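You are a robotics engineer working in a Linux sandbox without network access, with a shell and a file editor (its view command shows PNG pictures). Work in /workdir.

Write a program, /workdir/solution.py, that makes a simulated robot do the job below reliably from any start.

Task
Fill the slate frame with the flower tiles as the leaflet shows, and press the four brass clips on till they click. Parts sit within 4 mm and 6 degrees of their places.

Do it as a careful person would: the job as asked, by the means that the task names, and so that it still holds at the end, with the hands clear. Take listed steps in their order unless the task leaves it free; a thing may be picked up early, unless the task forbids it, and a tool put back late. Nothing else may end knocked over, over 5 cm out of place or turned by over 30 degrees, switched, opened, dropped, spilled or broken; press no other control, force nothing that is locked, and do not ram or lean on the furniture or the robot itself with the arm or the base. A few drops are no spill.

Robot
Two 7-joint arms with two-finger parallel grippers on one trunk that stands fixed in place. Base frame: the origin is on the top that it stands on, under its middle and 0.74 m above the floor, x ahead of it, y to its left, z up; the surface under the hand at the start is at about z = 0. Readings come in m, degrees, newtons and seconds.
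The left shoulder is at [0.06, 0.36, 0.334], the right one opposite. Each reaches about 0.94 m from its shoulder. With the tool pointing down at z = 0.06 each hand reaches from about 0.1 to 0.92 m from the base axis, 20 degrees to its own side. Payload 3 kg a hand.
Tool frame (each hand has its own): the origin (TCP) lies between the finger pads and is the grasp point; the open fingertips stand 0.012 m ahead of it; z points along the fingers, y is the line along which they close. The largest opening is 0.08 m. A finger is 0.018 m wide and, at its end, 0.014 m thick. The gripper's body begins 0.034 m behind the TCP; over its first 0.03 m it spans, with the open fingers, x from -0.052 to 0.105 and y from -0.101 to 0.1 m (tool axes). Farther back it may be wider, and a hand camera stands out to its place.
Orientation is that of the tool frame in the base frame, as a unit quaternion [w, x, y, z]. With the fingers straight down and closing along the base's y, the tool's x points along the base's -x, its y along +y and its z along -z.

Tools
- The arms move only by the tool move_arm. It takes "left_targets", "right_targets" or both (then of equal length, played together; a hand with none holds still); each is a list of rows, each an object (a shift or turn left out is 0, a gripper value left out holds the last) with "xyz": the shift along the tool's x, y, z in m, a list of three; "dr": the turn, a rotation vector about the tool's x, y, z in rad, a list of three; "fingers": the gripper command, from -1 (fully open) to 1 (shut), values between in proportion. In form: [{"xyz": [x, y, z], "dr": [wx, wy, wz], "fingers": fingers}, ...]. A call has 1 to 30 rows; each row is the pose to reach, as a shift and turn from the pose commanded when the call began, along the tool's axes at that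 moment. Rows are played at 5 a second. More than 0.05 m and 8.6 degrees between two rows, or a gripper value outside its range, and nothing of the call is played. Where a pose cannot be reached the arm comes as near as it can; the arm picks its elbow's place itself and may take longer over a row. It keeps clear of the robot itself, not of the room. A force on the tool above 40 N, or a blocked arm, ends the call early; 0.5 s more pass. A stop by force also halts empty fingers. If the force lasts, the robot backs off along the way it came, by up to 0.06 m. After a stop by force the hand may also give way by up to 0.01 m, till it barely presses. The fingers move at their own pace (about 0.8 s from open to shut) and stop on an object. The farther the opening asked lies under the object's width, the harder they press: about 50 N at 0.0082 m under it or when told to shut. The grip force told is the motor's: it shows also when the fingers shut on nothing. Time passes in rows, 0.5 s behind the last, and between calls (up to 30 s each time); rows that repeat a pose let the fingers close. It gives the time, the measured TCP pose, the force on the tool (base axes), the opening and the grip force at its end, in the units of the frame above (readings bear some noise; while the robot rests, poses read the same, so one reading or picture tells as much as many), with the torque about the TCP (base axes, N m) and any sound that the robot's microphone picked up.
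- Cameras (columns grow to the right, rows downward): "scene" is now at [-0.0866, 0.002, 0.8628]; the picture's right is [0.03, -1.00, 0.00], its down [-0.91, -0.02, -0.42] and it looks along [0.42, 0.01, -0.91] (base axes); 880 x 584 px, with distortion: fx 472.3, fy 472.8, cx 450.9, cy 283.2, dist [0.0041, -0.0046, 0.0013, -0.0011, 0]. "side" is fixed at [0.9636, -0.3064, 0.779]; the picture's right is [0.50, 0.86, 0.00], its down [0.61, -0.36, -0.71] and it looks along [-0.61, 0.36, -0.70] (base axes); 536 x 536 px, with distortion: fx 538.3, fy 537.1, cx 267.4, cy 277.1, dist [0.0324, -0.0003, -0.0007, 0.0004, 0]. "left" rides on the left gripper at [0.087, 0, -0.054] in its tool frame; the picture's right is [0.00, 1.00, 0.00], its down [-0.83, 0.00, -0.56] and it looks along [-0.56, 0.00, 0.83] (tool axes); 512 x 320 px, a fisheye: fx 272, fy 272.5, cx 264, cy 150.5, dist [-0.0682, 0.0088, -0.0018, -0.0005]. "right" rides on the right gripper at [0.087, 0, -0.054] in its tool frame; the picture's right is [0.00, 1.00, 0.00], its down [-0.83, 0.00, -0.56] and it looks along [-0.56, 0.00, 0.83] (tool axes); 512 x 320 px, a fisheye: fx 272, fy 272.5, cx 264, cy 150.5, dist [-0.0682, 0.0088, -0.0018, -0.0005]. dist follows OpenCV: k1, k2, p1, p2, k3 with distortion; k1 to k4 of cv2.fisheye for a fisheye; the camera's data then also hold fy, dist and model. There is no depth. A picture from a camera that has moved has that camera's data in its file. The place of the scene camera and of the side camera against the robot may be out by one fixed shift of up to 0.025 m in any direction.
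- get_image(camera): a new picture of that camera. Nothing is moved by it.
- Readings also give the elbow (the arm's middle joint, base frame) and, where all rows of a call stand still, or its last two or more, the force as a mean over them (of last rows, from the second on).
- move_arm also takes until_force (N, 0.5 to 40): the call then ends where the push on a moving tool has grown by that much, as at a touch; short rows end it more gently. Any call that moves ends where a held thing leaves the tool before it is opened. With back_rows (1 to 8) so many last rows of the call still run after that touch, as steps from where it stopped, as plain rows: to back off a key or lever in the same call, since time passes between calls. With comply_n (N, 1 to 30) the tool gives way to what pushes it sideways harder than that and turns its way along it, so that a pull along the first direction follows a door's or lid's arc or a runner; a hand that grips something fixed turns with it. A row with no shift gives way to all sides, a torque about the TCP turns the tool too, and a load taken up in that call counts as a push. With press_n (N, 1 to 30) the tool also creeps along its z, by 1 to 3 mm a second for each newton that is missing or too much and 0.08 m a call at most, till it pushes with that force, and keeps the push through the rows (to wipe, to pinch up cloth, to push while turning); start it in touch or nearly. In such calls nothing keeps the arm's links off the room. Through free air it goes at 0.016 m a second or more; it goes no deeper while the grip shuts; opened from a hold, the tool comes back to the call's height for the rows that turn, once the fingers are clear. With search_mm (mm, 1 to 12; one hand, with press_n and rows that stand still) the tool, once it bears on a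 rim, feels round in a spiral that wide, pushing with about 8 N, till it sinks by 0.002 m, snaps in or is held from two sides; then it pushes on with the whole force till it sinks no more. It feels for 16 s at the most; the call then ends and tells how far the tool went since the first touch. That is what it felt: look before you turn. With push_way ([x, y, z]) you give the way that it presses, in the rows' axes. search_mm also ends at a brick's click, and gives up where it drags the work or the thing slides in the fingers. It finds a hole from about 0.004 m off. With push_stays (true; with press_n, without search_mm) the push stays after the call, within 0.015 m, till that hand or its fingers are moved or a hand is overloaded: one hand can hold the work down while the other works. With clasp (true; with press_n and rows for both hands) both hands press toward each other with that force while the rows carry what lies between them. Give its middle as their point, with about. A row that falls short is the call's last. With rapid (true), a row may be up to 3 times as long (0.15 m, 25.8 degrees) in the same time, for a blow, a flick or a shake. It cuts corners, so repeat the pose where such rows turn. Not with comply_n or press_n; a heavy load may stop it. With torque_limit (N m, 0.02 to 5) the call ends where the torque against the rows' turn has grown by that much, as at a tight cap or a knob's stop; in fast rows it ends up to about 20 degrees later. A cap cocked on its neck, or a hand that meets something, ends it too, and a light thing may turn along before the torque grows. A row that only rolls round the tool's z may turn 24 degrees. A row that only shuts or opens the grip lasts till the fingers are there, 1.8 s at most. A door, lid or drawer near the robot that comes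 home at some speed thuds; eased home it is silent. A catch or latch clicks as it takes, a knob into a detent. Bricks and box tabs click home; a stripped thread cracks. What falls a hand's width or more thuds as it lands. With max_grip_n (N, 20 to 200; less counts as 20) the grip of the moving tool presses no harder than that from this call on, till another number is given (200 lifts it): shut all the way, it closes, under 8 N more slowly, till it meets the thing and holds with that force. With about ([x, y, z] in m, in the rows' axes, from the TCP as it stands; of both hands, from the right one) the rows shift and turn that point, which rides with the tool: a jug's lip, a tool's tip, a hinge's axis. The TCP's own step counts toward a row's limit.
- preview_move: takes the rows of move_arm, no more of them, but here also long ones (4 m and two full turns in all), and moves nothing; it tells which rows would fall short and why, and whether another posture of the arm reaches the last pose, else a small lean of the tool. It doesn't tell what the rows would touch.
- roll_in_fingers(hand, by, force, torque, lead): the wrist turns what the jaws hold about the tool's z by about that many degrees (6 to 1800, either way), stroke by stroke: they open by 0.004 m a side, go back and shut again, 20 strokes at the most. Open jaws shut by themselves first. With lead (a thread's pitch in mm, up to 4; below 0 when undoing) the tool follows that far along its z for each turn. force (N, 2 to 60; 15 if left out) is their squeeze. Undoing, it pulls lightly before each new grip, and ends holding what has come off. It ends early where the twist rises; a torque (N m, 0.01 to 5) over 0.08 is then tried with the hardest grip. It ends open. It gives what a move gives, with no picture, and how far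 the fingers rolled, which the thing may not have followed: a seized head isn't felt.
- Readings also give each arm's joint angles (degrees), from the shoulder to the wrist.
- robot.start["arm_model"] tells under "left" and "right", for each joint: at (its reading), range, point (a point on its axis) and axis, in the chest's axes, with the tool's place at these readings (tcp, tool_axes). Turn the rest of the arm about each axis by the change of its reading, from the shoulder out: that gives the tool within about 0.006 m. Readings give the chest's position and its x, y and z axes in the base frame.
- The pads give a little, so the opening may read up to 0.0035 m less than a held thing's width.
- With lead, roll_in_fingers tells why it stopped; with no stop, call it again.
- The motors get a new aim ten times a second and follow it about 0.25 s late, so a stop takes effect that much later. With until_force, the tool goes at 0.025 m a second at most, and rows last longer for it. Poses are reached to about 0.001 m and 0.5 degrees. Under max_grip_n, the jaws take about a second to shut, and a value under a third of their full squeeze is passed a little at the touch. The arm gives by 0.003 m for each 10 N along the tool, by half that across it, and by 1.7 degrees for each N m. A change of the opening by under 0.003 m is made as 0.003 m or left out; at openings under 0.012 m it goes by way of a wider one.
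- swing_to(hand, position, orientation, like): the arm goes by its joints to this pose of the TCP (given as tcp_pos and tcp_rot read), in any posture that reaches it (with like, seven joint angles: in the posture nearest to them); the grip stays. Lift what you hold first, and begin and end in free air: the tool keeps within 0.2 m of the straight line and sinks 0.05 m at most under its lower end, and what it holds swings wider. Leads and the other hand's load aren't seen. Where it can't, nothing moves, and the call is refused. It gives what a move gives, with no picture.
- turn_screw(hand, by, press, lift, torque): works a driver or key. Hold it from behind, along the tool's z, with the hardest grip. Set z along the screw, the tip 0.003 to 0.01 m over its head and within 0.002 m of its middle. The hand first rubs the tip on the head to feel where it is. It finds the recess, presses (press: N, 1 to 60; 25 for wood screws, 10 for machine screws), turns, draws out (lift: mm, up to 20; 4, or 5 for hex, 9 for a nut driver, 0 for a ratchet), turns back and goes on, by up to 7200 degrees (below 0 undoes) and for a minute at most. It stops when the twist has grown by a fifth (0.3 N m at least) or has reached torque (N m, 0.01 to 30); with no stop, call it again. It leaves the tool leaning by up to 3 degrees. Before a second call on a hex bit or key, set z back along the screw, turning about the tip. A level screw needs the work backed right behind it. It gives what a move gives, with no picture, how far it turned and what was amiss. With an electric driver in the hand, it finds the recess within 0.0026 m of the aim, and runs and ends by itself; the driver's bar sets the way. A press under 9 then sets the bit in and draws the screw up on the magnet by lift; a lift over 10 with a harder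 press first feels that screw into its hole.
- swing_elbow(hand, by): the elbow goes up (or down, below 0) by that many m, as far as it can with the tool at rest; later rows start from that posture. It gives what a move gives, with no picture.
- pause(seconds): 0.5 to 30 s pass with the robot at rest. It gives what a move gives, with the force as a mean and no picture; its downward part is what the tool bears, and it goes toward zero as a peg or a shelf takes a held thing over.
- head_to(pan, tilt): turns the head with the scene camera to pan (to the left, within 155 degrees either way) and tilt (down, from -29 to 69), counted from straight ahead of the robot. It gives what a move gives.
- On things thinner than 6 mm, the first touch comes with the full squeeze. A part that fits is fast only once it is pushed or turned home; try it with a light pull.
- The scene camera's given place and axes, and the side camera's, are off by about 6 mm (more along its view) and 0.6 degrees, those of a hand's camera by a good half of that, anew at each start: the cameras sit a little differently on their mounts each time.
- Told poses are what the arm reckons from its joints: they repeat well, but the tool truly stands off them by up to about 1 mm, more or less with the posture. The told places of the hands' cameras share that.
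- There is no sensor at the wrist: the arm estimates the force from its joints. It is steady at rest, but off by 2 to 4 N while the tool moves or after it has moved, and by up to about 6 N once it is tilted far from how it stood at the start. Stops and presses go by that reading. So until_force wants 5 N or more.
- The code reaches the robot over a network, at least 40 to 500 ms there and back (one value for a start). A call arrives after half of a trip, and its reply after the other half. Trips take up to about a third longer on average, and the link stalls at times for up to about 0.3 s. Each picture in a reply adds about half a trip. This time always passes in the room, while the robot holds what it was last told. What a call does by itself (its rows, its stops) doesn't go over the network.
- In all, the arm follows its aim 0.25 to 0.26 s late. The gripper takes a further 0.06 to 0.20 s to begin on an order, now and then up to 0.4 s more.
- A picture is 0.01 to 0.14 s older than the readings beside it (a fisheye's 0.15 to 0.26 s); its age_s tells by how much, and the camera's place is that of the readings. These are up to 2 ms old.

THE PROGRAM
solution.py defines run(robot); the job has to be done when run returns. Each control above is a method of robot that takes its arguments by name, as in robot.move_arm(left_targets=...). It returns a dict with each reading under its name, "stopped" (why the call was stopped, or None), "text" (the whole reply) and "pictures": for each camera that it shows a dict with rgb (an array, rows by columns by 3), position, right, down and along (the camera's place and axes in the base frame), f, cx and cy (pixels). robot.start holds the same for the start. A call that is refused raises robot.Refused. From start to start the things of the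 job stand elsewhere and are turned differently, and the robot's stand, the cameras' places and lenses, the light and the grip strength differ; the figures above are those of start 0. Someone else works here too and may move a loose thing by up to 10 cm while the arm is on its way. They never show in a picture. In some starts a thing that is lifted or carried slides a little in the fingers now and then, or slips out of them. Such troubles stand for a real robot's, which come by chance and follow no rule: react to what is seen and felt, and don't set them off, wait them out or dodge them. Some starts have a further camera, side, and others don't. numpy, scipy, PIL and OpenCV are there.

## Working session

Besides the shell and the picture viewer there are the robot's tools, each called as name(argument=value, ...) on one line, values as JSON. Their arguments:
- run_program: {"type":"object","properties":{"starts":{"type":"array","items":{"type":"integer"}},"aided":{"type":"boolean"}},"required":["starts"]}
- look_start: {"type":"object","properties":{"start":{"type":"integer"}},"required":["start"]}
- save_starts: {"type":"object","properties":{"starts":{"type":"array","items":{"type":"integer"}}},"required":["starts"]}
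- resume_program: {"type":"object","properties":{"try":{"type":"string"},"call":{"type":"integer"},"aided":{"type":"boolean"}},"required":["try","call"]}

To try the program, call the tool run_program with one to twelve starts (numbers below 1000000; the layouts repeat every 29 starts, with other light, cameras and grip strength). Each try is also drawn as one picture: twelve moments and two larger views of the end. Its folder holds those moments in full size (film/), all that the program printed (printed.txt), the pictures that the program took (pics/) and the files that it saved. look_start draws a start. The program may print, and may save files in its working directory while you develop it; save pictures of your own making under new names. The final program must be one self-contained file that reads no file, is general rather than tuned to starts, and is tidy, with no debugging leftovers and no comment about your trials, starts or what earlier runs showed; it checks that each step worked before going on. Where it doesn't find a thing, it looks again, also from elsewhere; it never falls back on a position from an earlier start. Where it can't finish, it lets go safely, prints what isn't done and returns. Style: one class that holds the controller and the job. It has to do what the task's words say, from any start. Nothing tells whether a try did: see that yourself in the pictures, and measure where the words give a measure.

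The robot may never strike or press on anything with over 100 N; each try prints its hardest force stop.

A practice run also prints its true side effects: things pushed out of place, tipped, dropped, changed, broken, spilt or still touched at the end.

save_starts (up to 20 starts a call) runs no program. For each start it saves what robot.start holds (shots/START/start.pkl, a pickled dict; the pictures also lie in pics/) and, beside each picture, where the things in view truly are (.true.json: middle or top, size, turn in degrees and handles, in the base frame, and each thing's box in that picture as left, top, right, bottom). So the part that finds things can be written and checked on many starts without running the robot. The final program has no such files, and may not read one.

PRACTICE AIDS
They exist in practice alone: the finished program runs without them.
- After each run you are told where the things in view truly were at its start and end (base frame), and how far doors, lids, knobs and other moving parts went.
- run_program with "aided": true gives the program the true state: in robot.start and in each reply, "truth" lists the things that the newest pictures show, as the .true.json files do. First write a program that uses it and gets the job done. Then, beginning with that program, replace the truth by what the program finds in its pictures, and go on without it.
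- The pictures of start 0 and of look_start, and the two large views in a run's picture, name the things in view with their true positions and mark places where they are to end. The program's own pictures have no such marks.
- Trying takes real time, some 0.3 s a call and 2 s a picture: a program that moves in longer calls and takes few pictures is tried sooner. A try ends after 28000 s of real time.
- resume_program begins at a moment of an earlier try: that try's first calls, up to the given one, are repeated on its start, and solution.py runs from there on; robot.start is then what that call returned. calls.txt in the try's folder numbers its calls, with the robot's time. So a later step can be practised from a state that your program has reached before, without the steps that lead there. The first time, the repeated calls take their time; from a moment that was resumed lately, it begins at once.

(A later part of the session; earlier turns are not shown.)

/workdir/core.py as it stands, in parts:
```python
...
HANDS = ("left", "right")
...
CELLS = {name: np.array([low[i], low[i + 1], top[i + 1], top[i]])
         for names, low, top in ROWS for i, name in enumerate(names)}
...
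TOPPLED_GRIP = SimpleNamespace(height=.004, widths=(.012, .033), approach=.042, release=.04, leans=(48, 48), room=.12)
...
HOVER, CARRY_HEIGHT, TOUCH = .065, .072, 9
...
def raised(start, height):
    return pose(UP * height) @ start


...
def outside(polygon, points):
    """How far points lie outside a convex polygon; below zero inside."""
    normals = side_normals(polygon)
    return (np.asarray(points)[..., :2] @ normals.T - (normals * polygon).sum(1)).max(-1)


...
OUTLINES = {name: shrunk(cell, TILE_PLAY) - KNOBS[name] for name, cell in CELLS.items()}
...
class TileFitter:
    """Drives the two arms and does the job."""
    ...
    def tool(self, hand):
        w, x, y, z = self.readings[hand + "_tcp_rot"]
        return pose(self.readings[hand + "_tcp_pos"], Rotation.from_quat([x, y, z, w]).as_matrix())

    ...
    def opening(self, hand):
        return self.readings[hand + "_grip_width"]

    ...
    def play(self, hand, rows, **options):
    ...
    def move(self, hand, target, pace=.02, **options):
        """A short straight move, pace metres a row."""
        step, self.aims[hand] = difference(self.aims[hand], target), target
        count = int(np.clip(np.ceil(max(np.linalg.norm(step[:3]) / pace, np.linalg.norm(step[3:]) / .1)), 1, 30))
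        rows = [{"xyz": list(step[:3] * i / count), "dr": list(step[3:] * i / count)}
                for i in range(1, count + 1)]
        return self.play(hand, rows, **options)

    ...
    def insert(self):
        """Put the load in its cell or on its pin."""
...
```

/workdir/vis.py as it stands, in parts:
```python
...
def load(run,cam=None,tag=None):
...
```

run_program(starts=[135,136,137,138,139,140,141,142,143,144,145,146])

```text
start 135: the program ran to its end; ended at 1007 s after 570 calls; force stops 0; side effects: none; picture: runs/045_start135/film.png
truly, at the start (base frame, m): slate frame middle [0.32, -0.12, 0.028], turned -90.0 degrees; green flower tile middle [0.199, -0.462, 0.026], turned 146.0 degrees; yellow flower tile middle [0.369, 0.075, 0.026], turned -125.0 degrees; blue flower tile middle [0.363, -0.324, 0.028], turned 0.0 degrees; pink flower tile middle [0.306, 0.241, 0.026], turned -60.0 degrees; red flower tile middle [0.261, -0.328, 0.026], turned -110.0 degrees; teal flower tile middle [0.421, 0.249, 0.028], turned 40.0 degrees; orange flower tile middle [0.196, 0.096, 0.023], turned -130.0 degrees; purple flower tile middle [0.423, -0.468, 0.028], turned -121.0 degrees; brass clip middle [0.489, 0.064, 0.02], turned -30.0 degrees; brass clip middle [0.437, -0.156, 0.02], turned 128.0 degrees; brass clip middle [0.514, 0.005, 0.02], turned 31.0 degrees; brass clip middle [0.503, -0.289, 0.02], turned 83.0 degrees; tile panel leaflet middle [0.655, -0.199, 0.133], turned -90.0 degrees; rubber stamp middle [0.848, -0.31, 0.179], turned -90.0 degrees; panel ware board middle [0.375, -0.12, 0.006], turned -90.0 degrees
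truly, at the end (base frame, m): slate frame middle [0.32, -0.12, 0.028], turned -90.0 degrees; green flower tile middle [0.296, -0.039, 0.044], turned -90.0 degrees; yellow flower tile middle [0.296, -0.092, 0.042], turned -90.0 degrees; blue flower tile middle [0.296, -0.148, 0.044], turned -90.0 degrees; pink flower tile middle [0.295, -0.201, 0.042], turned -90.0 degrees; red flower tile middle [0.343, -0.039, 0.042], turned -90.0 degrees; teal flower tile middle [0.345, -0.091, 0.044], turned -90.0 degrees; orange flower tile middle [0.345, -0.147, 0.042], turned -90.0 degrees; purple flower tile middle [0.347, -0.201, 0.044], turned -89.0 degrees; brass clip middle [0.256, -0.064, 0.045], turned -45.0 degrees; brass clip middle [0.384, -0.176, 0.045], turned 131.0 degrees; brass clip middle [0.384, -0.064, 0.045], turned -149.0 degrees; brass clip middle [0.256, -0.176, 0.045], turned 80.0 degrees
blue: it didn't go in
purple: it isn't in its place
All tiles and clips are fitted.

start 136: the program ran to its end; ended at 945 s after 507 calls; force stops 0; side effects: none; picture: runs/045_start136/film.png
truly, at the start (base frame, m): slate frame middle [0.32, -0.07, 0.028], turned -90.0 degrees; green flower tile middle [0.201, -0.36, 0.026], turned -106.0 degrees; yellow flower tile middle [0.369, 0.125, 0.026], turned -125.0 degrees; blue flower tile middle [0.431, -0.277, 0.028], turned 42.0 degrees; pink flower tile middle [0.164, 0.234, 0.014], turned 39.0 degrees; red flower tile middle [0.169, -0.06, 0.014], turned 30.0 degrees; teal flower tile middle [0.36, 0.277, 0.028], turned -26.0 degrees; orange flower tile middle [0.255, 0.319, 0.026], turned -2.0 degrees; purple flower tile middle [0.433, -0.387, 0.028], turned -135.0 degrees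; brass clip middle [0.522, 0.028, 0.02], turned -78.0 degrees; brass clip middle [0.519, 0.08, 0.02], turned 176.0 degrees; brass clip middle [0.518, -0.123, 0.02], turned 25.0 degrees; brass clip middle [0.522, -0.04, 0.02], turned 163.0 degrees; rubber stamp middle [0.848, -0.26, 0.179], turned -90.0 degrees; tile panel leaflet middle [0.652, -0.07, 0.133], turned -90.0 degrees; ink pad middle [0.888, -0.17, 0.147], turned 0.0 degrees
truly, at the end (base frame, m): slate frame middle [0.32, -0.07, 0.028], turned -90.0 degrees; green flower tile middle [0.296, 0.011, 0.044], turned -90.0 degrees; yellow flower tile middle [0.296, -0.043, 0.042], turned -90.0 degrees; blue flower tile middle [0.296, -0.098, 0.044], turned -89.0 degrees; pink flower tile middle [0.297, -0.15, 0.042], turned -89.0 degrees; red flower tile middle [0.343, 0.011, 0.042], turned -90.0 degrees; teal flower tile middle [0.344, -0.042, 0.044], turned -90.0 degrees; orange flower tile middle [0.344, -0.097, 0.042], turned -90.0 degrees; purple flower tile middle [0.348, -0.151, 0.044], turned -90.0 degrees; brass clip middle [0.256, -0.014, 0.045], turned 102.0 degrees; brass clip middle [0.256, -0.126, 0.045], turned -4.0 degrees; brass clip middle [0.384, -0.126, 0.045], turned -156.0 degrees; brass clip middle [0.384, -0.014, 0.045], turned 75.0 degrees
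yellow: it clings to a finger
yellow in the fingers: it clings to a finger
All tiles and clips are fitted.

start 137: the program ran to its end; ended at 1463 s after 686 calls; force stops 0; side effects: none; picture: runs/045_start137/film.png
truly, at the start (base frame, m): slate frame middle [0.21, -0.138, 0.027], turned 3.0 degrees; green flower tile middle [0.262, -0.483, 0.028], turned 39.0 degrees; yellow flower tile middle [0.355, 0.04, 0.026], turned -126.0 degrees; blue flower tile middle [0.457, -0.167, 0.028], turned -133.0 degrees; pink flower tile middle [0.244, 0.208, 0.026], turned -170.0 degrees; red flower tile middle [0.225, -0.367, 0.026], turned 102.0 degrees; teal flower tile middle [0.376, 0.247, 0.028], turned 75.0 degrees; orange flower tile middle [0.162, 0.017, 0.019], turned -1.0 degrees; purple flower tile middle [0.457, -0.4, 0.028], turned -18.0 degrees; brass clip middle [0.493, -0.056, 0.02], turned -125.0 degrees; brass clip middle [0.476, 0.027, 0.02], turned -113.0 degrees; brass clip middle [0.494, -0.249, 0.02], turned 60.0 degrees; brass clip middle [0.438, -0.277, 0.02], turned -91.0 degrees; rubber stamp middle [0.848, -0.36, 0.179], turned -90.0 degrees; tile panel leaflet middle [0.652, -0.138, 0.133], turned -90.0 degrees; panel ware board middle [0.356, -0.155, 0.006], turned -91.0 degrees
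truly, at the end (base frame, m): slate frame middle [0.273, -0.17, 0.027], turned 18.0 degrees; green flower tile middle [0.204, -0.218, 0.042], turned 18.0 degrees; yellow flower tile middle [0.255, -0.201, 0.041], turned 18.0 degrees; blue flower tile middle [0.311, -0.175, 0.043], turned -169.0 degrees; pink flower tile middle [0.356, -0.168, 0.042], turned 17.0 degrees; red flower tile middle [0.189, -0.173, 0.04], turned 18.0 degrees; teal flower tile middle [0.239, -0.156, 0.042], turned 18.0 degrees; orange flower tile middle [0.293, -0.138, 0.042], turned 17.0 degrees; purple flower tile middle [0.342, -0.119, 0.044], turned 18.0 degrees; brass clip middle [0.307, -0.092, 0.044], turned -29.0 degrees; brass clip middle [0.2, -0.127, 0.043], turned 29.0 degrees; brass clip middle [0.24, -0.248, 0.043], turned -102.0 degrees; brass clip middle [0.346, -0.213, 0.045], turned -73.0 degrees
blue: it didn't go in
blue: it slipped out of the fingers
blue: it lies otherwise than was thought
blue: it isn't in its place
blue: it lies otherwise than was thought
All tiles and clips are fitted.

start 138: the program ran to its end; ended at 1293 s after 637 calls; force stops 4, the hardest at 40 N; side effects: none; picture: runs/045_start138/film.png
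truly, at the start (base frame, m): slate frame middle [0.24, -0.15, 0.028], turned 119.0 degrees; green flower tile middle [0.201, -0.535, 0.026], turned -55.0 degrees; yellow flower tile middle [0.476, 0.013, 0.026], turned -144.0 degrees; blue flower tile middle [0.363, -0.374, 0.028], turned 0.0 degrees; pink flower tile middle [0.226, 0.192, 0.026], turned 144.0 degrees; red flower tile middle [0.193, -0.416, 0.022], turned -163.0 degrees; teal flower tile middle [0.385, 0.183, 0.028], turned -51.0 degrees; orange flower tile middle [0.174, 0.052, 0.014], turned 1.0 degrees; purple flower tile middle [0.383, -0.558, 0.028], turned -173.0 degrees; brass clip middle [0.491, -0.102, 0.02], turned -67.0 degrees; brass clip middle [0.517, -0.208, 0.02], turned 144.0 degrees; brass clip middle [0.445, -0.319, 0.02], turned -156.0 degrees; brass clip middle [0.478, -0.159, 0.02], turned 91.0 degrees; tile panel leaflet middle [0.658, -0.123, 0.133], turned -89.0 degrees; panel ware board middle [0.375, -0.17, 0.006], turned -90.0 degrees; rubber stamp middle [0.848, -0.36, 0.179], turned -90.0 degrees
truly, at the end (base frame, m): slate frame middle [0.284, -0.161, 0.028], turned 117.0 degrees; green flower tile middle [0.343, -0.222, 0.044], turned 117.0 degrees; yellow flower tile middle [0.318, -0.174, 0.042], turned 118.0 degrees; blue flower tile middle [0.293, -0.124, 0.044], turned 117.0 degrees; pink flower tile middle [0.269, -0.078, 0.042], turned 117.0 degrees; red flower tile middle [0.3, -0.244, 0.042], turned 117.0 degrees; teal flower tile middle [0.276, -0.197, 0.044], turned 117.0 degrees; orange flower tile middle [0.251, -0.148, 0.042], turned 117.0 degrees; purple flower tile middle [0.224, -0.102, 0.044], turned 117.0 degrees; brass clip middle [0.316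, -0.082, 0.045], turned 162.0 degrees; brass clip middle [0.202, -0.14, 0.045], turned -11.0 degrees; brass clip middle [0.253, -0.24, 0.045], turned -40.0 degrees; brass clip middle [0.367, -0.182, 0.045], turned -92.0 degrees
purple: it slipped out of the fingers
All tiles and clips are fitted.

start 139: the program ran to its end; ended at 837 s after 505 calls; force stops 0; side effects: none; picture: runs/045_start139/film.png
truly, at the start (base frame, m): slate frame middle [0.32, 0.03, 0.028], turned -90.0 degrees; green flower tile middle [0.277, -0.312, 0.028], turned 45.0 degrees; yellow flower tile middle [0.326, 0.254, 0.026], turned -43.0 degrees; blue flower tile middle [0.435, -0.173, 0.028], turned 91.0 degrees; pink flower tile middle [0.248, 0.364, 0.026], turned -96.0 degrees; red flower tile middle [0.17, -0.1, 0.014], turned -165.0 degrees; teal flower tile middle [0.496, 0.251, 0.028], turned 90.0 degrees; orange flower tile middle [0.175, 0.263, 0.014], turned -30.0 degrees; purple flower tile middle [0.427, -0.358, 0.028], turned 170.0 degrees; brass clip middle [0.488, 0.118, 0.02], turned -106.0 degrees; brass clip middle [0.437, 0.053, 0.02], turned 8.0 degrees; brass clip middle [0.33, -0.169, 0.02], turned 50.0 degrees; brass clip middle [0.506, 0.013, 0.02], turned -62.0 degrees; rubber stamp middle [0.848, -0.16, 0.179], turned -90.0 degrees; tile panel leaflet middle [0.659, 0.044, 0.133], turned -91.0 degrees; ink pad middle [0.888, -0.07, 0.147], turned 0.0 degrees
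truly, at the end (base frame, m): slate frame middle [0.32, 0.03, 0.028], turned -90.0 degrees; green flower tile middle [0.296, 0.11, 0.044], turned -89.0 degrees; yellow flower tile middle [0.296, 0.057, 0.042], turned -89.0 degrees; blue flower tile middle [0.295, 0.003, 0.044], turned -90.0 degrees; pink flower tile middle [0.295, -0.05, 0.042], turned -90.0 degrees; red flower tile middle [0.343, 0.111, 0.042], turned -90.0 degrees; teal flower tile middle [0.344, 0.059, 0.044], turned -90.0 degrees; orange flower tile middle [0.344, 0.002, 0.042], turned -88.0 degrees; purple flower tile middle [0.347, -0.051, 0.044], turned -90.0 degrees; brass clip middle [0.256, 0.086, 0.045], turned -165.0 degrees; brass clip middle [0.384, 0.086, 0.045], turned 10.0 degrees; brass clip middle [0.256, -0.026, 0.045], turned 93.0 degrees; brass clip middle [0.384, -0.026, 0.045], turned 134.0 degrees
green: it lies otherwise than was thought
green: it lies otherwise than was thought
pink: it isn't in its place
pink: it isn't in its place
All tiles and clips are fitted.

start 140: the program ran to its end; ended at 948 s after 564 calls; force stops 0; side effects: none; picture: runs/045_start140/film.png
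truly, at the start (base frame, m): slate frame middle [0.206, -0.07, 0.026], turned -87.0 degrees; green flower tile middle [0.182, -0.394, 0.022], turned -80.0 degrees; yellow flower tile middle [0.427, 0.126, 0.026], turned 94.0 degrees; blue flower tile middle [0.363, -0.274, 0.028], turned 0.0 degrees; pink flower tile middle [0.263, 0.306, 0.026], turned -145.0 degrees; red flower tile middle [0.261, -0.278, 0.026], turned -110.0 degrees; teal flower tile middle [0.424, 0.308, 0.028], turned 145.0 degrees; orange flower tile middle [0.165, 0.145, 0.014], turned -66.0 degrees; purple flower tile middle [0.423, -0.403, 0.028], turned 85.0 degrees; brass clip middle [0.509, 0.041, 0.02], turned 59.0 degrees; brass clip middle [0.418, -0.031, 0.02], turned 15.0 degrees; brass clip middle [0.505, -0.213, 0.02], turned -47.0 degrees; brass clip middle [0.459, -0.266, 0.02], turned 18.0 degrees; rubber stamp middle [0.848, -0.26, 0.179], turned -90.0 degrees; tile panel leaflet middle [0.652, -0.07, 0.133], turned -90.0 degrees; ink pad middle [0.888, -0.17, 0.147], turned 0.0 degrees
truly, at the end (base frame, m): slate frame middle [0.266, -0.028, 0.027], turned -93.0 degrees; green flower tile middle [0.246, 0.054, 0.042], turned -93.0 degrees; yellow flower tile middle [0.243, 0.0, 0.041], turned -93.0 degrees; blue flower tile middle [0.24, -0.054, 0.042], turned -93.0 degrees; pink flower tile middle [0.238, -0.106, 0.041], turned -93.0 degrees; red flower tile middle [0.293, 0.051, 0.042], turned -93.0 degrees; teal flower tile middle [0.292, -0.002, 0.043], turned -93.0 degrees; orange flower tile middle [0.288, -0.057, 0.042], turned -92.0 degrees; purple flower tile middle [0.289, -0.11, 0.043], turned -93.0 degrees; brass clip middle [0.205, 0.031, 0.042],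 turned -132.0 degrees; brass clip middle [0.332, 0.025, 0.045], turned 176.0 degrees; brass clip middle [0.327, -0.086, 0.045], turned 130.0 degrees; brass clip middle [0.199, -0.08, 0.042], turned 163.0 degrees
purple: it isn't in its place
yellow: it clings to a finger
All tiles and clips are fitted.

start 141: the program ran to its end; ended at 1125 s after 563 calls; force stops 1, the hardest at 40 N; side effects: none; picture: runs/045_start141/film.png
truly, at the start (base frame, m): slate frame middle [0.268, -0.016, 0.027], turned -176.0 degrees; green flower tile middle [0.264, -0.367, 0.028], turned -65.0 degrees; yellow flower tile middle [0.36, 0.139, 0.026], turned -125.0 degrees; blue flower tile middle [0.409, -0.252, 0.028], turned -54.0 degrees; pink flower tile middle [0.241, 0.343, 0.026], turned 17.0 degrees; red flower tile middle [0.234, -0.242, 0.026], turned -51.0 degrees; teal flower tile middle [0.37, 0.268, 0.028], turned 52.0 degrees; orange flower tile middle [0.214, 0.149, 0.026], turned -9.0 degrees; purple flower tile middle [0.392, -0.455, 0.028], turned 170.0 degrees; brass clip middle [0.433, -0.152, 0.02], turned -3.0 degrees; brass clip middle [0.324, -0.229, 0.02], turned 110.0 degrees; brass clip middle [0.503, -0.135, 0.02], turned -10.0 degrees; brass clip middle [0.504, 0.053, 0.02], turned 42.0 degrees; tile panel leaflet middle [0.658, -0.089, 0.133], turned -89.0 degrees; rubber stamp middle [0.848, -0.26, 0.179], turned -90.0 degrees; panel ware board middle [0.368, -0.055, 0.006], turned -90.0 degrees
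truly, at the end (base frame, m): slate frame middle [0.268, -0.015, 0.027], turned -176.0 degrees; green flower tile middle [0.346, 0.015, 0.044], turned -175.0 degrees; yellow flower tile middle [0.293, 0.011, 0.041], turned -176.0 degrees; blue flower tile middle [0.238, 0.008, 0.042], turned -176.0 degrees; pink flower tile middle [0.185, 0.004, 0.04], turned -176.0 degrees; red flower tile middle [0.35, -0.033, 0.042], turned -175.0 degrees; teal flower tile middle [0.297, -0.037, 0.043], turned -175.0 degrees; orange flower tile middle [0.24, -0.041, 0.041], turned -176.0 degrees; purple flower tile middle [0.189, -0.048, 0.042], turned -176.0 degrees; brass clip middle [0.328, -0.075, 0.044], turned 106.0 degrees; brass clip middle [0.217, -0.083, 0.043], turned 82.0 degrees; brass clip middle [0.207, 0.045, 0.043], turned 162.0 degrees; brass clip middle [0.319, 0.053, 0.044], turned -59.0 degrees
yellow: it clings to a finger
yellow in the fingers: it clings to a finger
yellow in the fingers: it clings to a finger
yellow in the fingers: it clings to a finger
yellow in the fingers: it clings to a finger
yellow in the fingers: it clings to a finger
yellow in the fingers: it clings to a finger
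All tiles and clips are fitted.

start 142: the program ran to its end; ended at 870 s after 526 calls; force stops 0; side effects: none; picture: runs/045_start142/film.png
truly, at the start (base frame, m): slate frame middle [0.32, -0.07, 0.028], turned -90.0 degrees; green flower tile middle [0.221, -0.411, 0.028], turned -53.0 degrees; yellow flower tile middle [0.404, 0.13, 0.026], turned 144.0 degrees; blue flower tile middle [0.363, -0.274, 0.028], turned 0.0 degrees; pink flower tile middle [0.261, 0.187, 0.026], turned 49.0 degrees; red flower tile middle [0.261, -0.278, 0.026], turned -110.0 degrees; teal flower tile middle [0.393, 0.297, 0.028], turned -127.0 degrees; orange flower tile middle [0.171, 0.088, 0.014], turned -66.0 degrees; purple flower tile middle [0.445, -0.373, 0.028], turned -141.0 degrees; brass clip middle [0.474, -0.155, 0.02], turned 126.0 degrees; brass clip middle [0.501, -0.016, 0.02], turned -2.0 degrees; brass clip middle [0.476, -0.095, 0.02], turned 94.0 degrees; brass clip middle [0.489, -0.244, 0.02], turned 159.0 degrees; tile panel leaflet middle [0.652, -0.07, 0.133], turned -90.0 degrees; rubber stamp middle [0.848, -0.26, 0.179], turned -90.0 degrees; ink pad middle [0.888, -0.17, 0.147], turned 0.0 degrees
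truly, at the end (base frame, m): slate frame middle [0.32, -0.07, 0.028], turned -90.0 degrees; green flower tile middle [0.296, 0.01, 0.044], turned -90.0 degrees; yellow flower tile middle [0.296, -0.043, 0.042], turned -90.0 degrees; blue flower tile middle [0.296, -0.098, 0.044], turned -90.0 degrees; pink flower tile middle [0.296, -0.15, 0.042], turned -90.0 degrees; red flower tile middle [0.343, 0.011, 0.042], turned -90.0 degrees; teal flower tile middle [0.344, -0.043, 0.044], turned -90.0 degrees; orange flower tile middle [0.344, -0.099, 0.042], turned -89.0 degrees; purple flower tile middle [0.347, -0.151, 0.044], turned -90.0 degrees; brass clip middle [0.384, -0.126, 0.045], turned 170.0 degrees; brass clip middle [0.384, -0.014, 0.045], turned -2.0 degrees; brass clip middle [0.256, -0.126, 0.045], turned 124.0 degrees; brass clip middle [0.256, -0.014, 0.045], turned 142.0 degrees
red: it slipped out of the fingers
green: it lies otherwise than was thought
green: it lies otherwise than was thought
All tiles and clips are fitted.

start 143: the program ran to its end; ended at 854 s after 529 calls; force stops 0; side effects: none; picture: runs/045_start143/film.png
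truly, at the start (base frame, m): slate frame middle [0.32, -0.17, 0.028], turned -90.0 degrees; green flower tile middle [0.198, -0.495, 0.025], turned -85.0 degrees; yellow flower tile middle [0.337, 0.044, 0.026], turned -114.0 degrees; blue flower tile middle [0.363, -0.374, 0.028], turned 0.0 degrees; pink flower tile middle [0.19, 0.021, 0.022], turned 34.0 degrees; red flower tile middle [0.193, -0.369, 0.022], turned -147.0 degrees; teal flower tile middle [0.365, 0.238, 0.028], turned -177.0 degrees; orange flower tile middle [0.167, 0.152, 0.014], turned -26.0 degrees; purple flower tile middle [0.415, -0.565, 0.028], turned 146.0 degrees; brass clip middle [0.482, -0.338, 0.02], turned -148.0 degrees; brass clip middle [0.445, -0.1, 0.02], turned -44.0 degrees; brass clip middle [0.463, 0.007, 0.02], turned 75.0 degrees; brass clip middle [0.507, -0.151, 0.02], turned -49.0 degrees; tile panel leaflet middle [0.659, -0.157, 0.133], turned -91.0 degrees; panel ware board middle [0.375, -0.17, 0.006], turned -90.0 degrees; rubber stamp middle [0.848, -0.36, 0.179], turned -90.0 degrees
truly, at the end (base frame, m): slate frame middle [0.32, -0.17, 0.028], turned -90.0 degrees; green flower tile middle [0.296, -0.089, 0.044], turned -90.0 degrees; yellow flower tile middle [0.296, -0.142, 0.042], turned -90.0 degrees; blue flower tile middle [0.296, -0.196, 0.044], turned -90.0 degrees; pink flower tile middle [0.297, -0.249, 0.042], turned -90.0 degrees; red flower tile middle [0.344, -0.09, 0.042], turned -90.0 degrees; teal flower tile middle [0.345, -0.143, 0.044], turned -90.0 degrees; orange flower tile middle [0.345, -0.199, 0.042], turned -90.0 degrees; purple flower tile middle [0.347, -0.251, 0.044], turned -90.0 degrees; brass clip middle [0.256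, -0.226, 0.045], turned -58.0 degrees; brass clip middle [0.384, -0.114, 0.045], turned -44.0 degrees; brass clip middle [0.256, -0.114, 0.045], turned 30.0 degrees; brass clip middle [0.384, -0.226, 0.045], turned 115.0 degrees
yellow: it isn't in its place
All tiles and clips are fitted.

start 144: the program ran to its end; ended at 723 s after 450 calls; force stops 0; side effects: none; picture: runs/045_start144/film.png
truly, at the start (base frame, m): slate frame middle [0.32, -0.07, 0.028], turned -90.0 degrees; green flower tile middle [0.23, -0.456, 0.028], turned 174.0 degrees; yellow flower tile middle [0.389, 0.144, 0.026], turned -104.0 degrees; blue flower tile middle [0.363, -0.274, 0.028], turned 0.0 degrees; pink flower tile middle [0.195, 0.297, 0.023], turned -61.0 degrees; red flower tile middle [0.199, -0.276, 0.024], turned 117.0 degrees; teal flower tile middle [0.366, 0.312, 0.028], turned -134.0 degrees; orange flower tile middle [0.249, 0.198, 0.026], turned -112.0 degrees; purple flower tile middle [0.442, -0.419, 0.028], turned 127.0 degrees; brass clip middle [0.455, 0.057, 0.02], turned -104.0 degrees; brass clip middle [0.452, -0.244, 0.02], turned -92.0 degrees; brass clip middle [0.478, -0.179, 0.02], turned -112.0 degrees; brass clip middle [0.485, 0.109, 0.02], turned -96.0 degrees; tile panel leaflet middle [0.652, -0.07, 0.133], turned -90.0 degrees; rubber stamp middle [0.848, -0.26, 0.179], turned -90.0 degrees; panel ware board middle [0.375, -0.07, 0.006], turned -90.0 degrees
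truly, at the end (base frame, m): slate frame middle [0.32, -0.07, 0.028], turned -90.0 degrees; green flower tile middle [0.296, 0.01, 0.044], turned -90.0 degrees; yellow flower tile middle [0.296, -0.043, 0.042], turned -90.0 degrees; blue flower tile middle [0.295, -0.098, 0.044], turned -90.0 degrees; pink flower tile middle [0.295, -0.15, 0.042], turned -90.0 degrees; red flower tile middle [0.344, 0.01, 0.042], turned -90.0 degrees; teal flower tile middle [0.344, -0.043, 0.044], turned -90.0 degrees; orange flower tile middle [0.344, -0.099, 0.042], turned -90.0 degrees; purple flower tile middle [0.347, -0.151, 0.044], turned -90.0 degrees; brass clip middle [0.384, -0.014, 0.045], turned -149.0 degrees; brass clip middle [0.256, -0.126, 0.045], turned 134.0 degrees; brass clip middle [0.384, -0.126, 0.045], turned 51.0 degrees; brass clip middle [0.256, -0.014, 0.045], turned -110.0 degrees
All tiles and clips are fitted.

start 145: the program ran to its end; ended at 818 s after 500 calls; force stops 0; side effects: none; picture: runs/045_start145/film.png
truly, at the start (base frame, m): slate frame middle [0.32, -0.07, 0.028], turned -90.0 degrees; green flower tile middle [0.246, -0.388, 0.028], turned 119.0 degrees; yellow flower tile middle [0.369, 0.125, 0.026], turned -125.0 degrees; blue flower tile middle [0.324, -0.281, 0.028], turned 29.0 degrees; pink flower tile middle [0.245, 0.289, 0.026], turned 37.0 degrees; red flower tile middle [0.169, -0.217, 0.019], turned -114.0 degrees; teal flower tile middle [0.385, 0.343, 0.028], turned -144.0 degrees; orange flower tile middle [0.177, -0.075, 0.021], turned 137.0 degrees; purple flower tile middle [0.499, -0.325, 0.028], turned 143.0 degrees; brass clip middle [0.441, -0.108, 0.02], turned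 -125.0 degrees; brass clip middle [0.51, -0.005, 0.02], turned -92.0 degrees; brass clip middle [0.501, -0.223, 0.02], turned 124.0 degrees; brass clip middle [0.503, -0.105, 0.02], turned -64.0 degrees; rubber stamp middle [0.848, -0.26, 0.179], turned -90.0 degrees; tile panel leaflet middle [0.652, -0.07, 0.133], turned -90.0 degrees; delivery note middle [0.883, -0.48, 0.14], its own corners [[0.809, -0.585, 0.14], [0.957, -0.585, 0.14], [0.957, -0.375, 0.14], [0.809, -0.375, 0.14]], 100% lying open
truly, at the end (base frame, m): slate frame middle [0.32, -0.07, 0.028], turned -90.0 degrees; green flower tile middle [0.296, 0.01, 0.044], turned -90.0 degrees; yellow flower tile middle [0.296, -0.044, 0.042], turned -90.0 degrees; blue flower tile middle [0.297, -0.099, 0.044], turned -90.0 degrees; pink flower tile middle [0.295, -0.15, 0.042], turned -90.0 degrees; red flower tile middle [0.344, 0.011, 0.042], turned -90.0 degrees; teal flower tile middle [0.344, -0.042, 0.044], turned -90.0 degrees; orange flower tile middle [0.344, -0.098, 0.042], turned -90.0 degrees; purple flower tile middle [0.347, -0.15, 0.044], turned -90.0 degrees; brass clip middle [0.384, -0.126, 0.045], turned 54.0 degrees; brass clip middle [0.384, -0.014, 0.045], turned -92.0 degrees; brass clip middle [0.256, -0.014, 0.045], turned 125.0 degrees; brass clip middle [0.256, -0.126, 0.045], turned 133.0 degrees
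purple: it lies otherwise than was thought
All tiles and clips are fitted.

start 146: the program ran to its end; ended at 917 s after 549 calls; force stops 0; side effects: none; picture: runs/045_start146/film.png
truly, at the start (base frame, m): slate frame middle [0.271, -0.121, 0.027], turned -178.0 degrees; green flower tile middle [0.289, -0.477, 0.028], turned 74.0 degrees; yellow flower tile middle [0.369, 0.075, 0.026], turned -125.0 degrees; blue flower tile middle [0.464, -0.266, 0.028], turned -13.0 degrees; pink flower tile middle [0.183, 0.254, 0.02], turned 9.0 degrees; red flower tile middle [0.196, -0.353, 0.023], turned 123.0 degrees; teal flower tile middle [0.385, 0.239, 0.028], turned 136.0 degrees; orange flower tile middle [0.223, 0.115, 0.026], turned 47.0 degrees; purple flower tile middle [0.399, -0.424, 0.028], turned -1.0 degrees; brass clip middle [0.463, 0.056, 0.02], turned -57.0 degrees; brass clip middle [0.454, -0.064, 0.02], turned 149.0 degrees; brass clip middle [0.454, -0.174, 0.02], turned -18.0 degrees; brass clip middle [0.517, -0.001, 0.02], turned -126.0 degrees; tile panel leaflet middle [0.659, -0.153, 0.133], turned -91.0 degrees; rubber stamp middle [0.848, -0.31, 0.179], turned -90.0 degrees; ink pad middle [0.888, -0.22, 0.147], turned 0.0 degrees
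truly, at the end (base frame, m): slate frame middle [0.271, -0.121, 0.027], turned -178.0 degrees; green flower tile middle [0.349, -0.095, 0.044], turned -180.0 degrees; yellow flower tile middle [0.295, -0.096, 0.041], turned -178.0 degrees; blue flower tile middle [0.241, -0.098, 0.042], turned -178.0 degrees; pink flower tile middle [0.19, -0.099, 0.04], turned -178.0 degrees; red flower tile middle [0.352, -0.142, 0.042], turned -178.0 degrees; teal flower tile middle [0.3, -0.145, 0.043], turned -178.0 degrees; orange flower tile middle [0.243, -0.146, 0.041], turned -178.0 degrees; purple flower tile middle [0.19, -0.149, 0.042], turned -178.0 degrees; brass clip middle [0.213, -0.059, 0.043], turned 77.0 degrees; brass clip middle [0.325, -0.055, 0.044], turned 61.0 degrees; brass clip middle [0.329, -0.183, 0.044], turned 75.0 degrees; brass clip middle [0.217, -0.187, 0.043], turned 54.0 degrees
green: it isn't where it was
All tiles and clips are fitted.
```

```bash
cd /workdir
python3 - <<'EOF'
from core import *
np.set_printoptions(precision=1,suppress=True)
for n in CELLS:
    o=OUTLINES[n]; print(n,(o*1e3).round(0).tolist(),' half-turn misfit mm',(outside(o,-o)*1e3).round(1))
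EOF
ls runs/045_start137/pics | wc -l; ls runs/045_start137/pics | tail -50 | tr '\n' ' '; sed -n 400,404p runs/045_start137/calls.txt | cut -c1-200
```

```text
red [[-27.0, -35.0], [35.0, -18.0], [22.0, 29.0], [-27.0, 29.0]]  half-turn misfit mm [ 6.1  9.  -3.9  8.7]
teal [[-23.0, -22.0], [19.0, -37.0], [33.0, 25.0], [-37.0, 25.0]]  half-turn misfit mm [-3.8 12.  11.1 14.2]
orange [[-33.0, -33.0], [35.0, -18.0], [22.0, 30.0], [-19.0, 30.0]]  half-turn misfit mm [11.6 12.2 -0.1  8.7]
purple [[-22.0, -23.0], [27.0, -32.0], [27.0, 25.0], [-34.0, 25.0]]  half-turn misfit mm [-2.3  6.6  5.4  7.8]
green [[-29.0, -29.0], [18.0, -29.0], [33.0, 34.0], [-29.0, 18.0]]  half-turn misfit mm [-3.1  7.9  5.8  7.4]
yellow [[-35.0, -25.0], [39.0, -25.0], [22.0, 22.0], [-20.0, 38.0]]  half-turn misfit mm [12.7 15.8 -3.3 12.5]
blue [[-19.0, -30.0], [19.0, -30.0], [32.0, 32.0], [-35.0, 17.0]]  half-turn misfit mm [ 1.2  9.2 13.5 13.6]
pink [[-34.0, -28.0], [28.0, -28.0], [28.0, 25.0], [-20.0, 34.0]]  half-turn misfit mm [ 5.   7.1 -2.3  6.5]
298
605_left.json 605_left.png 615_right.json 615_right.png 617_right.json 617_right.png 619_right.json 619_right.png 621_right.json 621_right.png 631_left.json 631_left.png 633_left.json 633_left.png 636_left.json 636_left.png 640_left.json 640_left.png 642_left.json 642_left.png 666_right.json 666_right.png 668_right.json 668_right.png 671_right.json 671_right.png 674_right.json 674_right.png 676_right.json 676_right.png 695_left.json 695_left.png 697_left.json 697_left.png 701_left.json 701_left.png 704_left.json 704_left.png 706_left.json 706_left.png 722_left.json 722_left.png 724_left.json 724_left.png 727_left.json 727_left.png 730_left.json 730_left.png 732_left.json 732_left.png 400 852.3 s get_image
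401 854.9 s move_arm
402 855.2 s get_image
403 856.6 s move_arm
404 859.4 s move_arm
```

View /workdir/runs/045_start137/film.png

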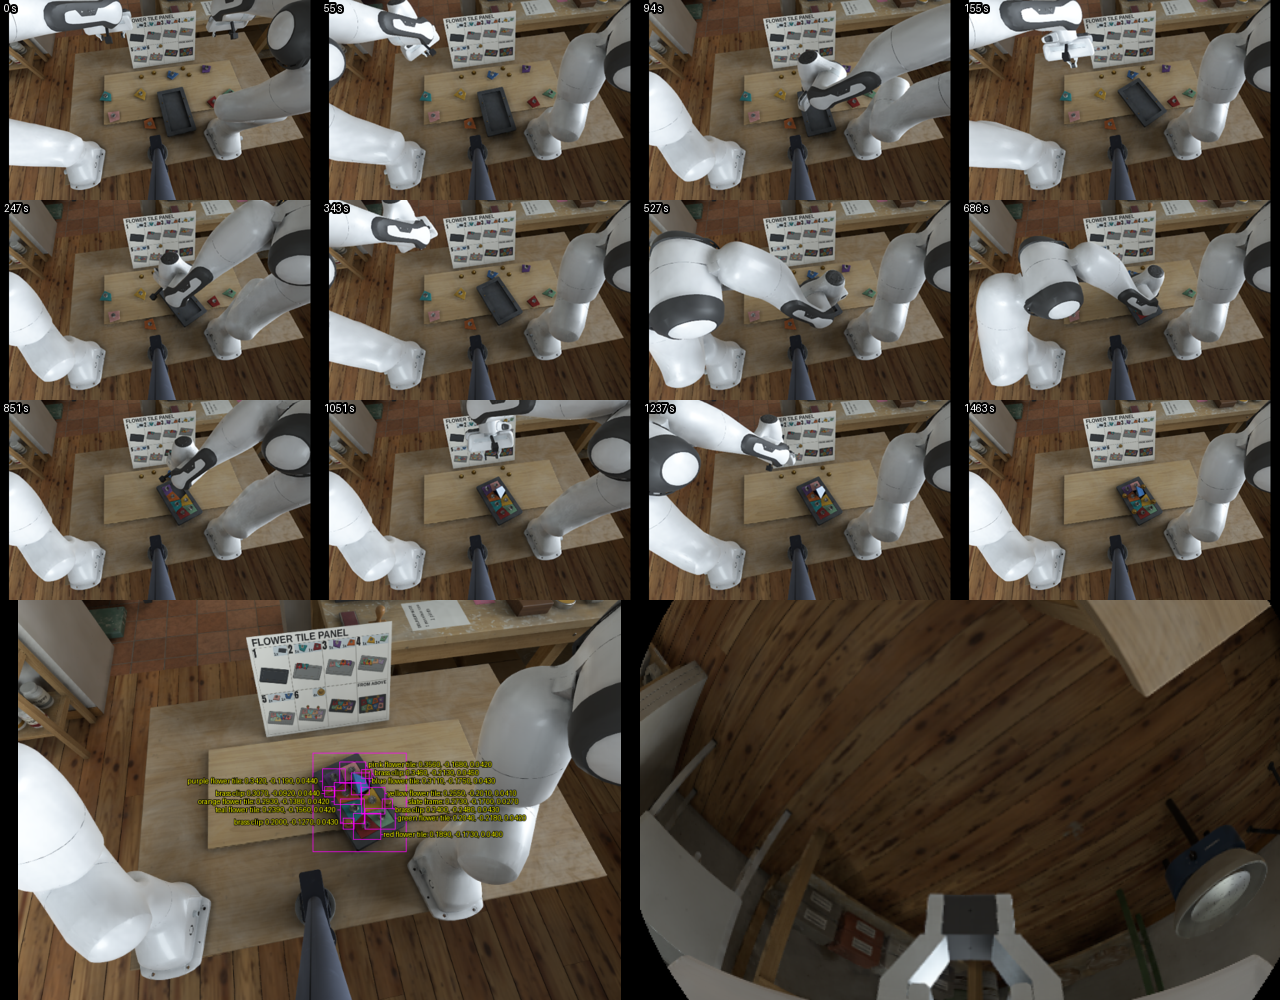

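```bash
cd /workdir && ls runs/045_start137/pics | grep png | sed 's/_left.png/l/; s/_right.png/r/' | awk '$1+0>440' | tr '\n' ' '; echo; cat runs/045_start137/pics/605_left.json | tr -d ' \n' | cut -c1-600; echo; awk '{print $4}' runs/045_start137/calls.txt | sort | uniq -c
```

```text
447r 449r 452r 457r 459r 467r 471r 473r 476r 496l 498l 501l 506l 508l 524r 526r 528r 530r 536l 538l 544r 546r 551r 554r 556r 558r 560r 566l 568l 574r 576r 583l 585l 591r 593r 605l 615r 617r 619r 621r 631l 633l 636l 640l 642l 666r 668r 671r 674r 676r 695l 697l 701l 704l 706l 722l 724l 727l 730l 732l 
{"position":[0.2592,-0.2533,0.201],"right":[-0.6843,0.7263,0.0646],"down":[0.6674,0.5882,0.4566],"along":[0.2937,0.3556,-0.8873],"f":272.0,"cx":264.0,"cy":150.5,"fy":272.5,"dist":[-0.0682,0.0088,-0.0018,-0.0005],"model":"fisheye","age_s":0.208}

    145 get_image
    233 move_arm
     21 preview_move
    283 swing_to
```

```bash
cd /workdir && python3 - <<'EOF'
import cv2,glob,numpy as np
I=[]
for n in (506,508,524,528,530,551,554,558,560,615,617,621):
    im=cv2.imread(glob.glob(f'runs/045_start137/pics/{n}_*.png')[0]); im=np.clip(im*min(2.5,150/np.percentile(im,70)),0,255).astype('u1')
    cv2.putText(im,str(n),(5,25),0,.8,(255,255,255),2); I.append(im)
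cv2.imwrite('v/a.png',np.vstack([np.hstack(I[i:i+3]) for i in range(0,12,3)]))
EOF
```

```text
(no output)
```

View /workdir/v/a.png

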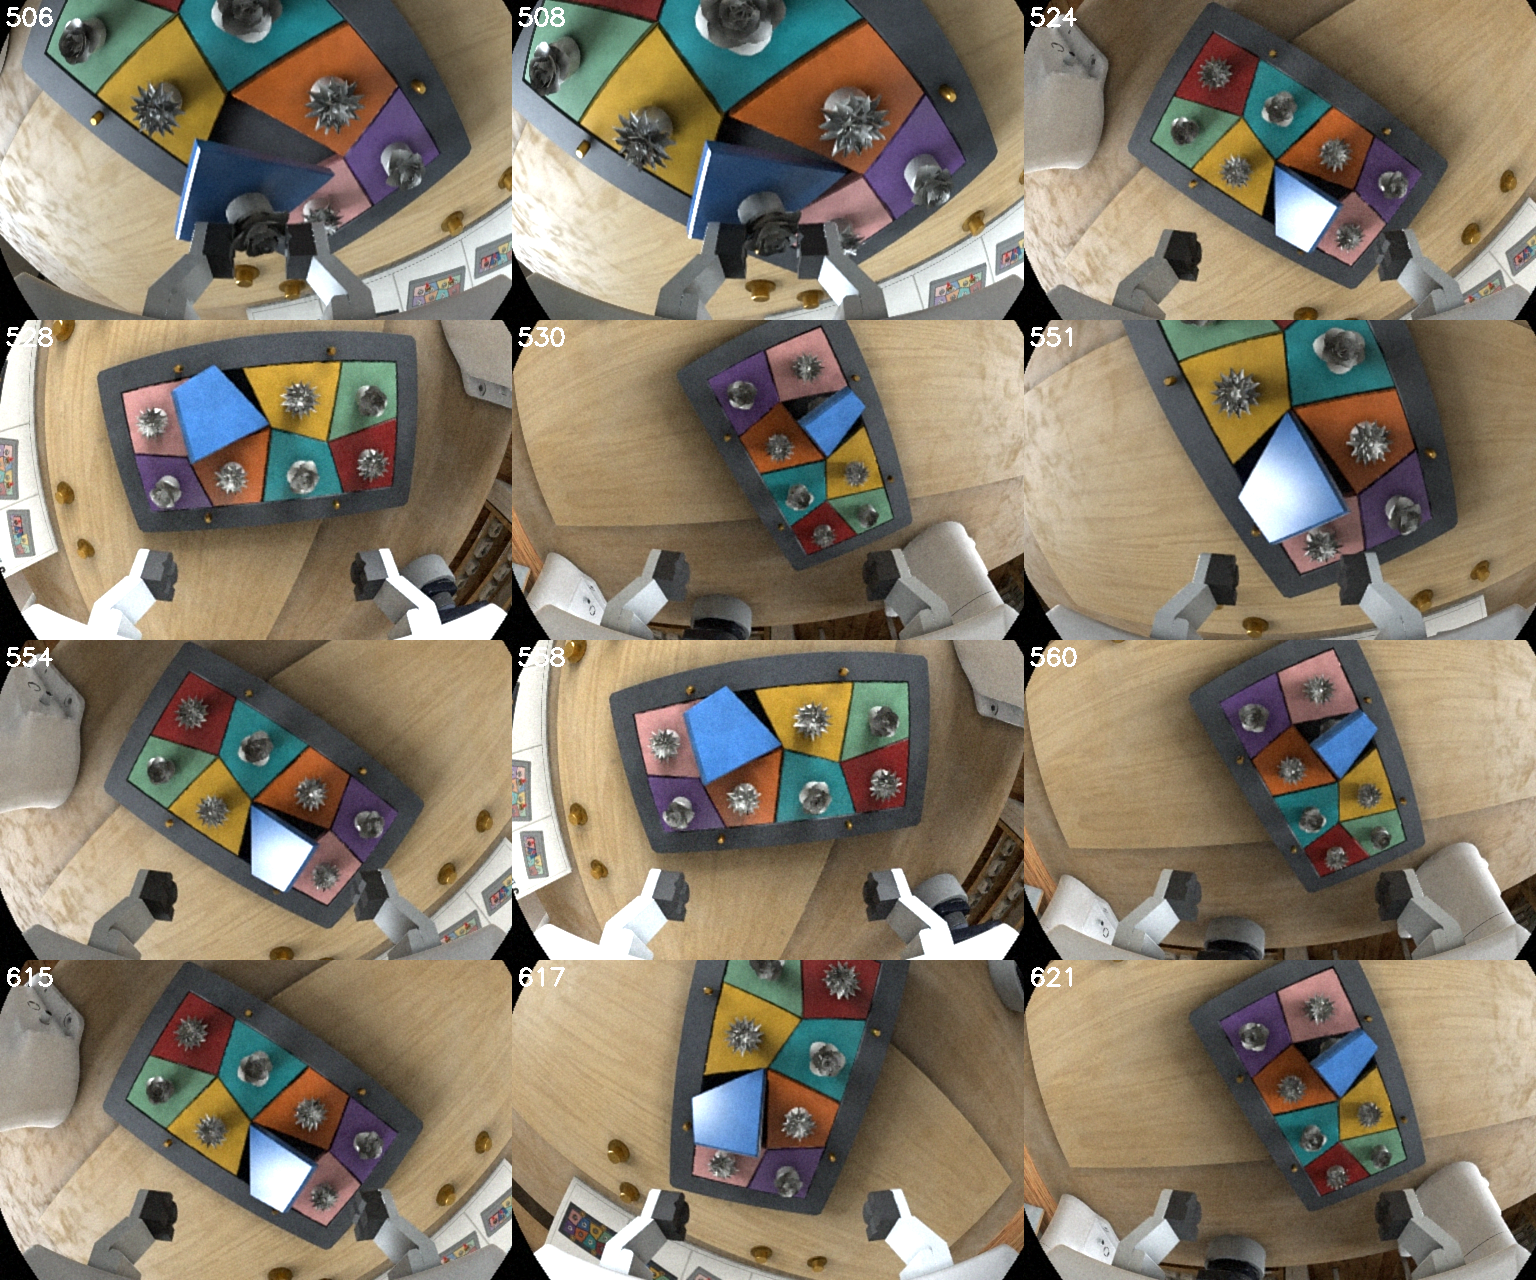

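```bash
cd /workdir
echo; grep -c "" /dev/null; grep -H "clings" runs/0[2-4]*/printed.txt | grep -v "in the fingers" | sed 's/runs.//; s/.printed.txt//; s/: it clings.*//' | uniq -c | awk '{printf "%s(%s) ",$2,$1}'; echo; echo; for k in "slipped" "didn't go in" "isn't in its place" "tipped"; do echo "$k:" $(cat runs/0{35,36,42,44,45}_*/printed.txt | grep "$k" | cut -d: -f1 | sort | uniq -c | awk '{printf "%s=%s ",$2,$1}'); done; grep -n "it is\b" /dev/null; awk '$1>=455 && $1<=480' runs/045_start137/calls.txt | awk '{printf "%s:%s:%s ",$1,$2,substr($4,1,2)}'; echo; cat exp.py | head -40
```

```text
0
026_start24:pink(2) 036_start102:pink(1) 044_start131:pink(1) 044_start134:orange(1) 045_start136:yellow(1) 045_start140:yellow(1) 045_start141:yellow(1) 

slipped: blue=4 clip=1 green=3 pink=2 purple=4 red=1 teal=1 yellow=1
didn't go in: blue=5 pink=4
isn't in its place: blue=1 pink=5 purple=2 red=1 yellow=1
tipped: green=20 pink=2 red=1
455:973.7:mo 456:976.2:sw 457:978.7:sw 458:981.9:sw 459:984.4:sw 460:986.9:sw 461:989.2:sw 462:992.8:sw 463:996.2:sw 464:996.6:ge 465:998.8:sw 466:999.3:ge 467:1001.9:sw 468:1002.3:ge 469:1005.3:sw 470:1005.7:ge 471:1010.2:sw 472:1013.7:sw 473:1015.2:mo 474:1018.3:sw 475:1021.2:sw 476:1021.6:ge 477:1024.1:sw 478:1024.5:ge 479:1028.2:sw 480:1031.4:sw 
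import sys; sys.path.insert(0,'/workdir')
import importlib, pickle, core; importlib.reload(core)
from core import *
def run(robot):
    s=pickle.load(open('/workdir/cases/037_start102/start.pkl','rb'))
    f=TileFitter(SimpleNamespace(start=s)); f.robot=robot; f.readings.update(robot.start); f.aims={h:f.tool(h) for h in HANDS}
    f.load=SimpleNamespace(name='pink',hand='left',grip=TILE_GRIP,held=inverse(pose(UP*.024,pointing(0))),width=.0224,clings=True,clicked=False)
    for i in range(4):
        if f.load: f.attempt(*f.next_step()); print(i,f.load and 'still',f.parts.get('pink',pose())[:3,3].round(3))
```

```bash
cd /workdir && cat > pc.py <<'EOF'
import sys,glob,os
run=sys.argv[1]; a,b=int(sys.argv[2]),int(sys.argv[3])
P=sorted((int(os.path.basename(p).split('_')[0]),os.path.basename(p)[:-4]) for p in glob.glob(f'runs/{run}/pics/*.png')); P=[p for p in P if p[0]>0]
L=[l.split() for l in open(f'runs/{run}/calls.txt') if l[0].isdigit()]; k=0; out=[]
for l in L:
    tag=l[3][:2]
    if l[3]=='get_image': tag='PIC'+P[k][1]; k+=1
    if a<=int(l[0])<=b: out.append(f'{l[0]}:{float(l[1]):.0f}:{tag}')
print(' '.join(out))
EOF
python3 pc.py 045_start137 436 464; echo; awk 'NR>1{d=$2-p; if($4=="move_arm"){c++} else {if(c>14) print "run of",c,"moves ending at call",$1; c=0}; p=$2}' runs/045_start141/calls.txt
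```

```text
436:924:sw 437:927:sw 438:928:PIC496_left 439:930:mo 440:931:PIC498_left 441:933:mo 442:935:mo 443:935:PIC501_left 444:938:mo 445:940:sw 446:944:sw 447:944:PIC506_left 448:947:mo 449:947:PIC508_left 450:949:mo 451:950:mo 452:952:mo 453:969:mo 454:971:mo 455:974:mo 456:976:sw 457:979:sw 458:982:sw 459:984:sw 460:987:sw 461:989:sw 462:993:sw 463:996:sw 464:997:PIC524_right

run of 84 moves ending at call 263
```

save_starts(starts=[137,141])

```text
shots/137: start.pkl, pics/000_scene.true.json, pics/000_right.true.json, pics/000_left.true.json, pics/000_side.true.json
shots/141: start.pkl, pics/000_scene.true.json, pics/000_right.true.json, pics/000_left.true.json, pics/000_side.true.json
```

```bash
cd /workdir && cat > exp2.py <<'EOF'
import sys; sys.path.insert(0,'/workdir')
import importlib, pickle, core; importlib.reload(core)
from core import *
np.set_printoptions(precision=1,suppress=True)
def run(robot):
    s=pickle.load(open('/workdir/shots/137/start.pkl','rb'))
    f=TileFitter(SimpleNamespace(start=s)); f.robot=robot; f.readings.update(robot.start); f.aims={h:f.tool(h) for h in HANDS}
    def show(l,all=False):
        r=robot.get_image(camera='left')
        print(l,f.tool('left')[:3,3]*1e3,'w %.1f'%(f.opening('left')*1e3),f.readings['left_contact_force'],[(t['name'][:5],np.array(t['centre'])*1e3,t['yaw'],t['tilt']) for t in r['truth'] if 'blue' in t['name'] or all and ('tile' in t['name'] or 'frame' in t['name'])])
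    show('start',True)
    f.move('left',raised(f.aims['left'],-.019),.002,until_force=TOUCH); show('touch')
    f.play('left',[{}]*5,press_n=14); show('press')
    f.play('left',[{}]*5,press_n=10,search_mm=4); show('search')
    f.move('left',raised(f.aims['left'],.036),.008); show('lift')
EOF
cp exp2.py solution.py
```

```text
(no output)
```

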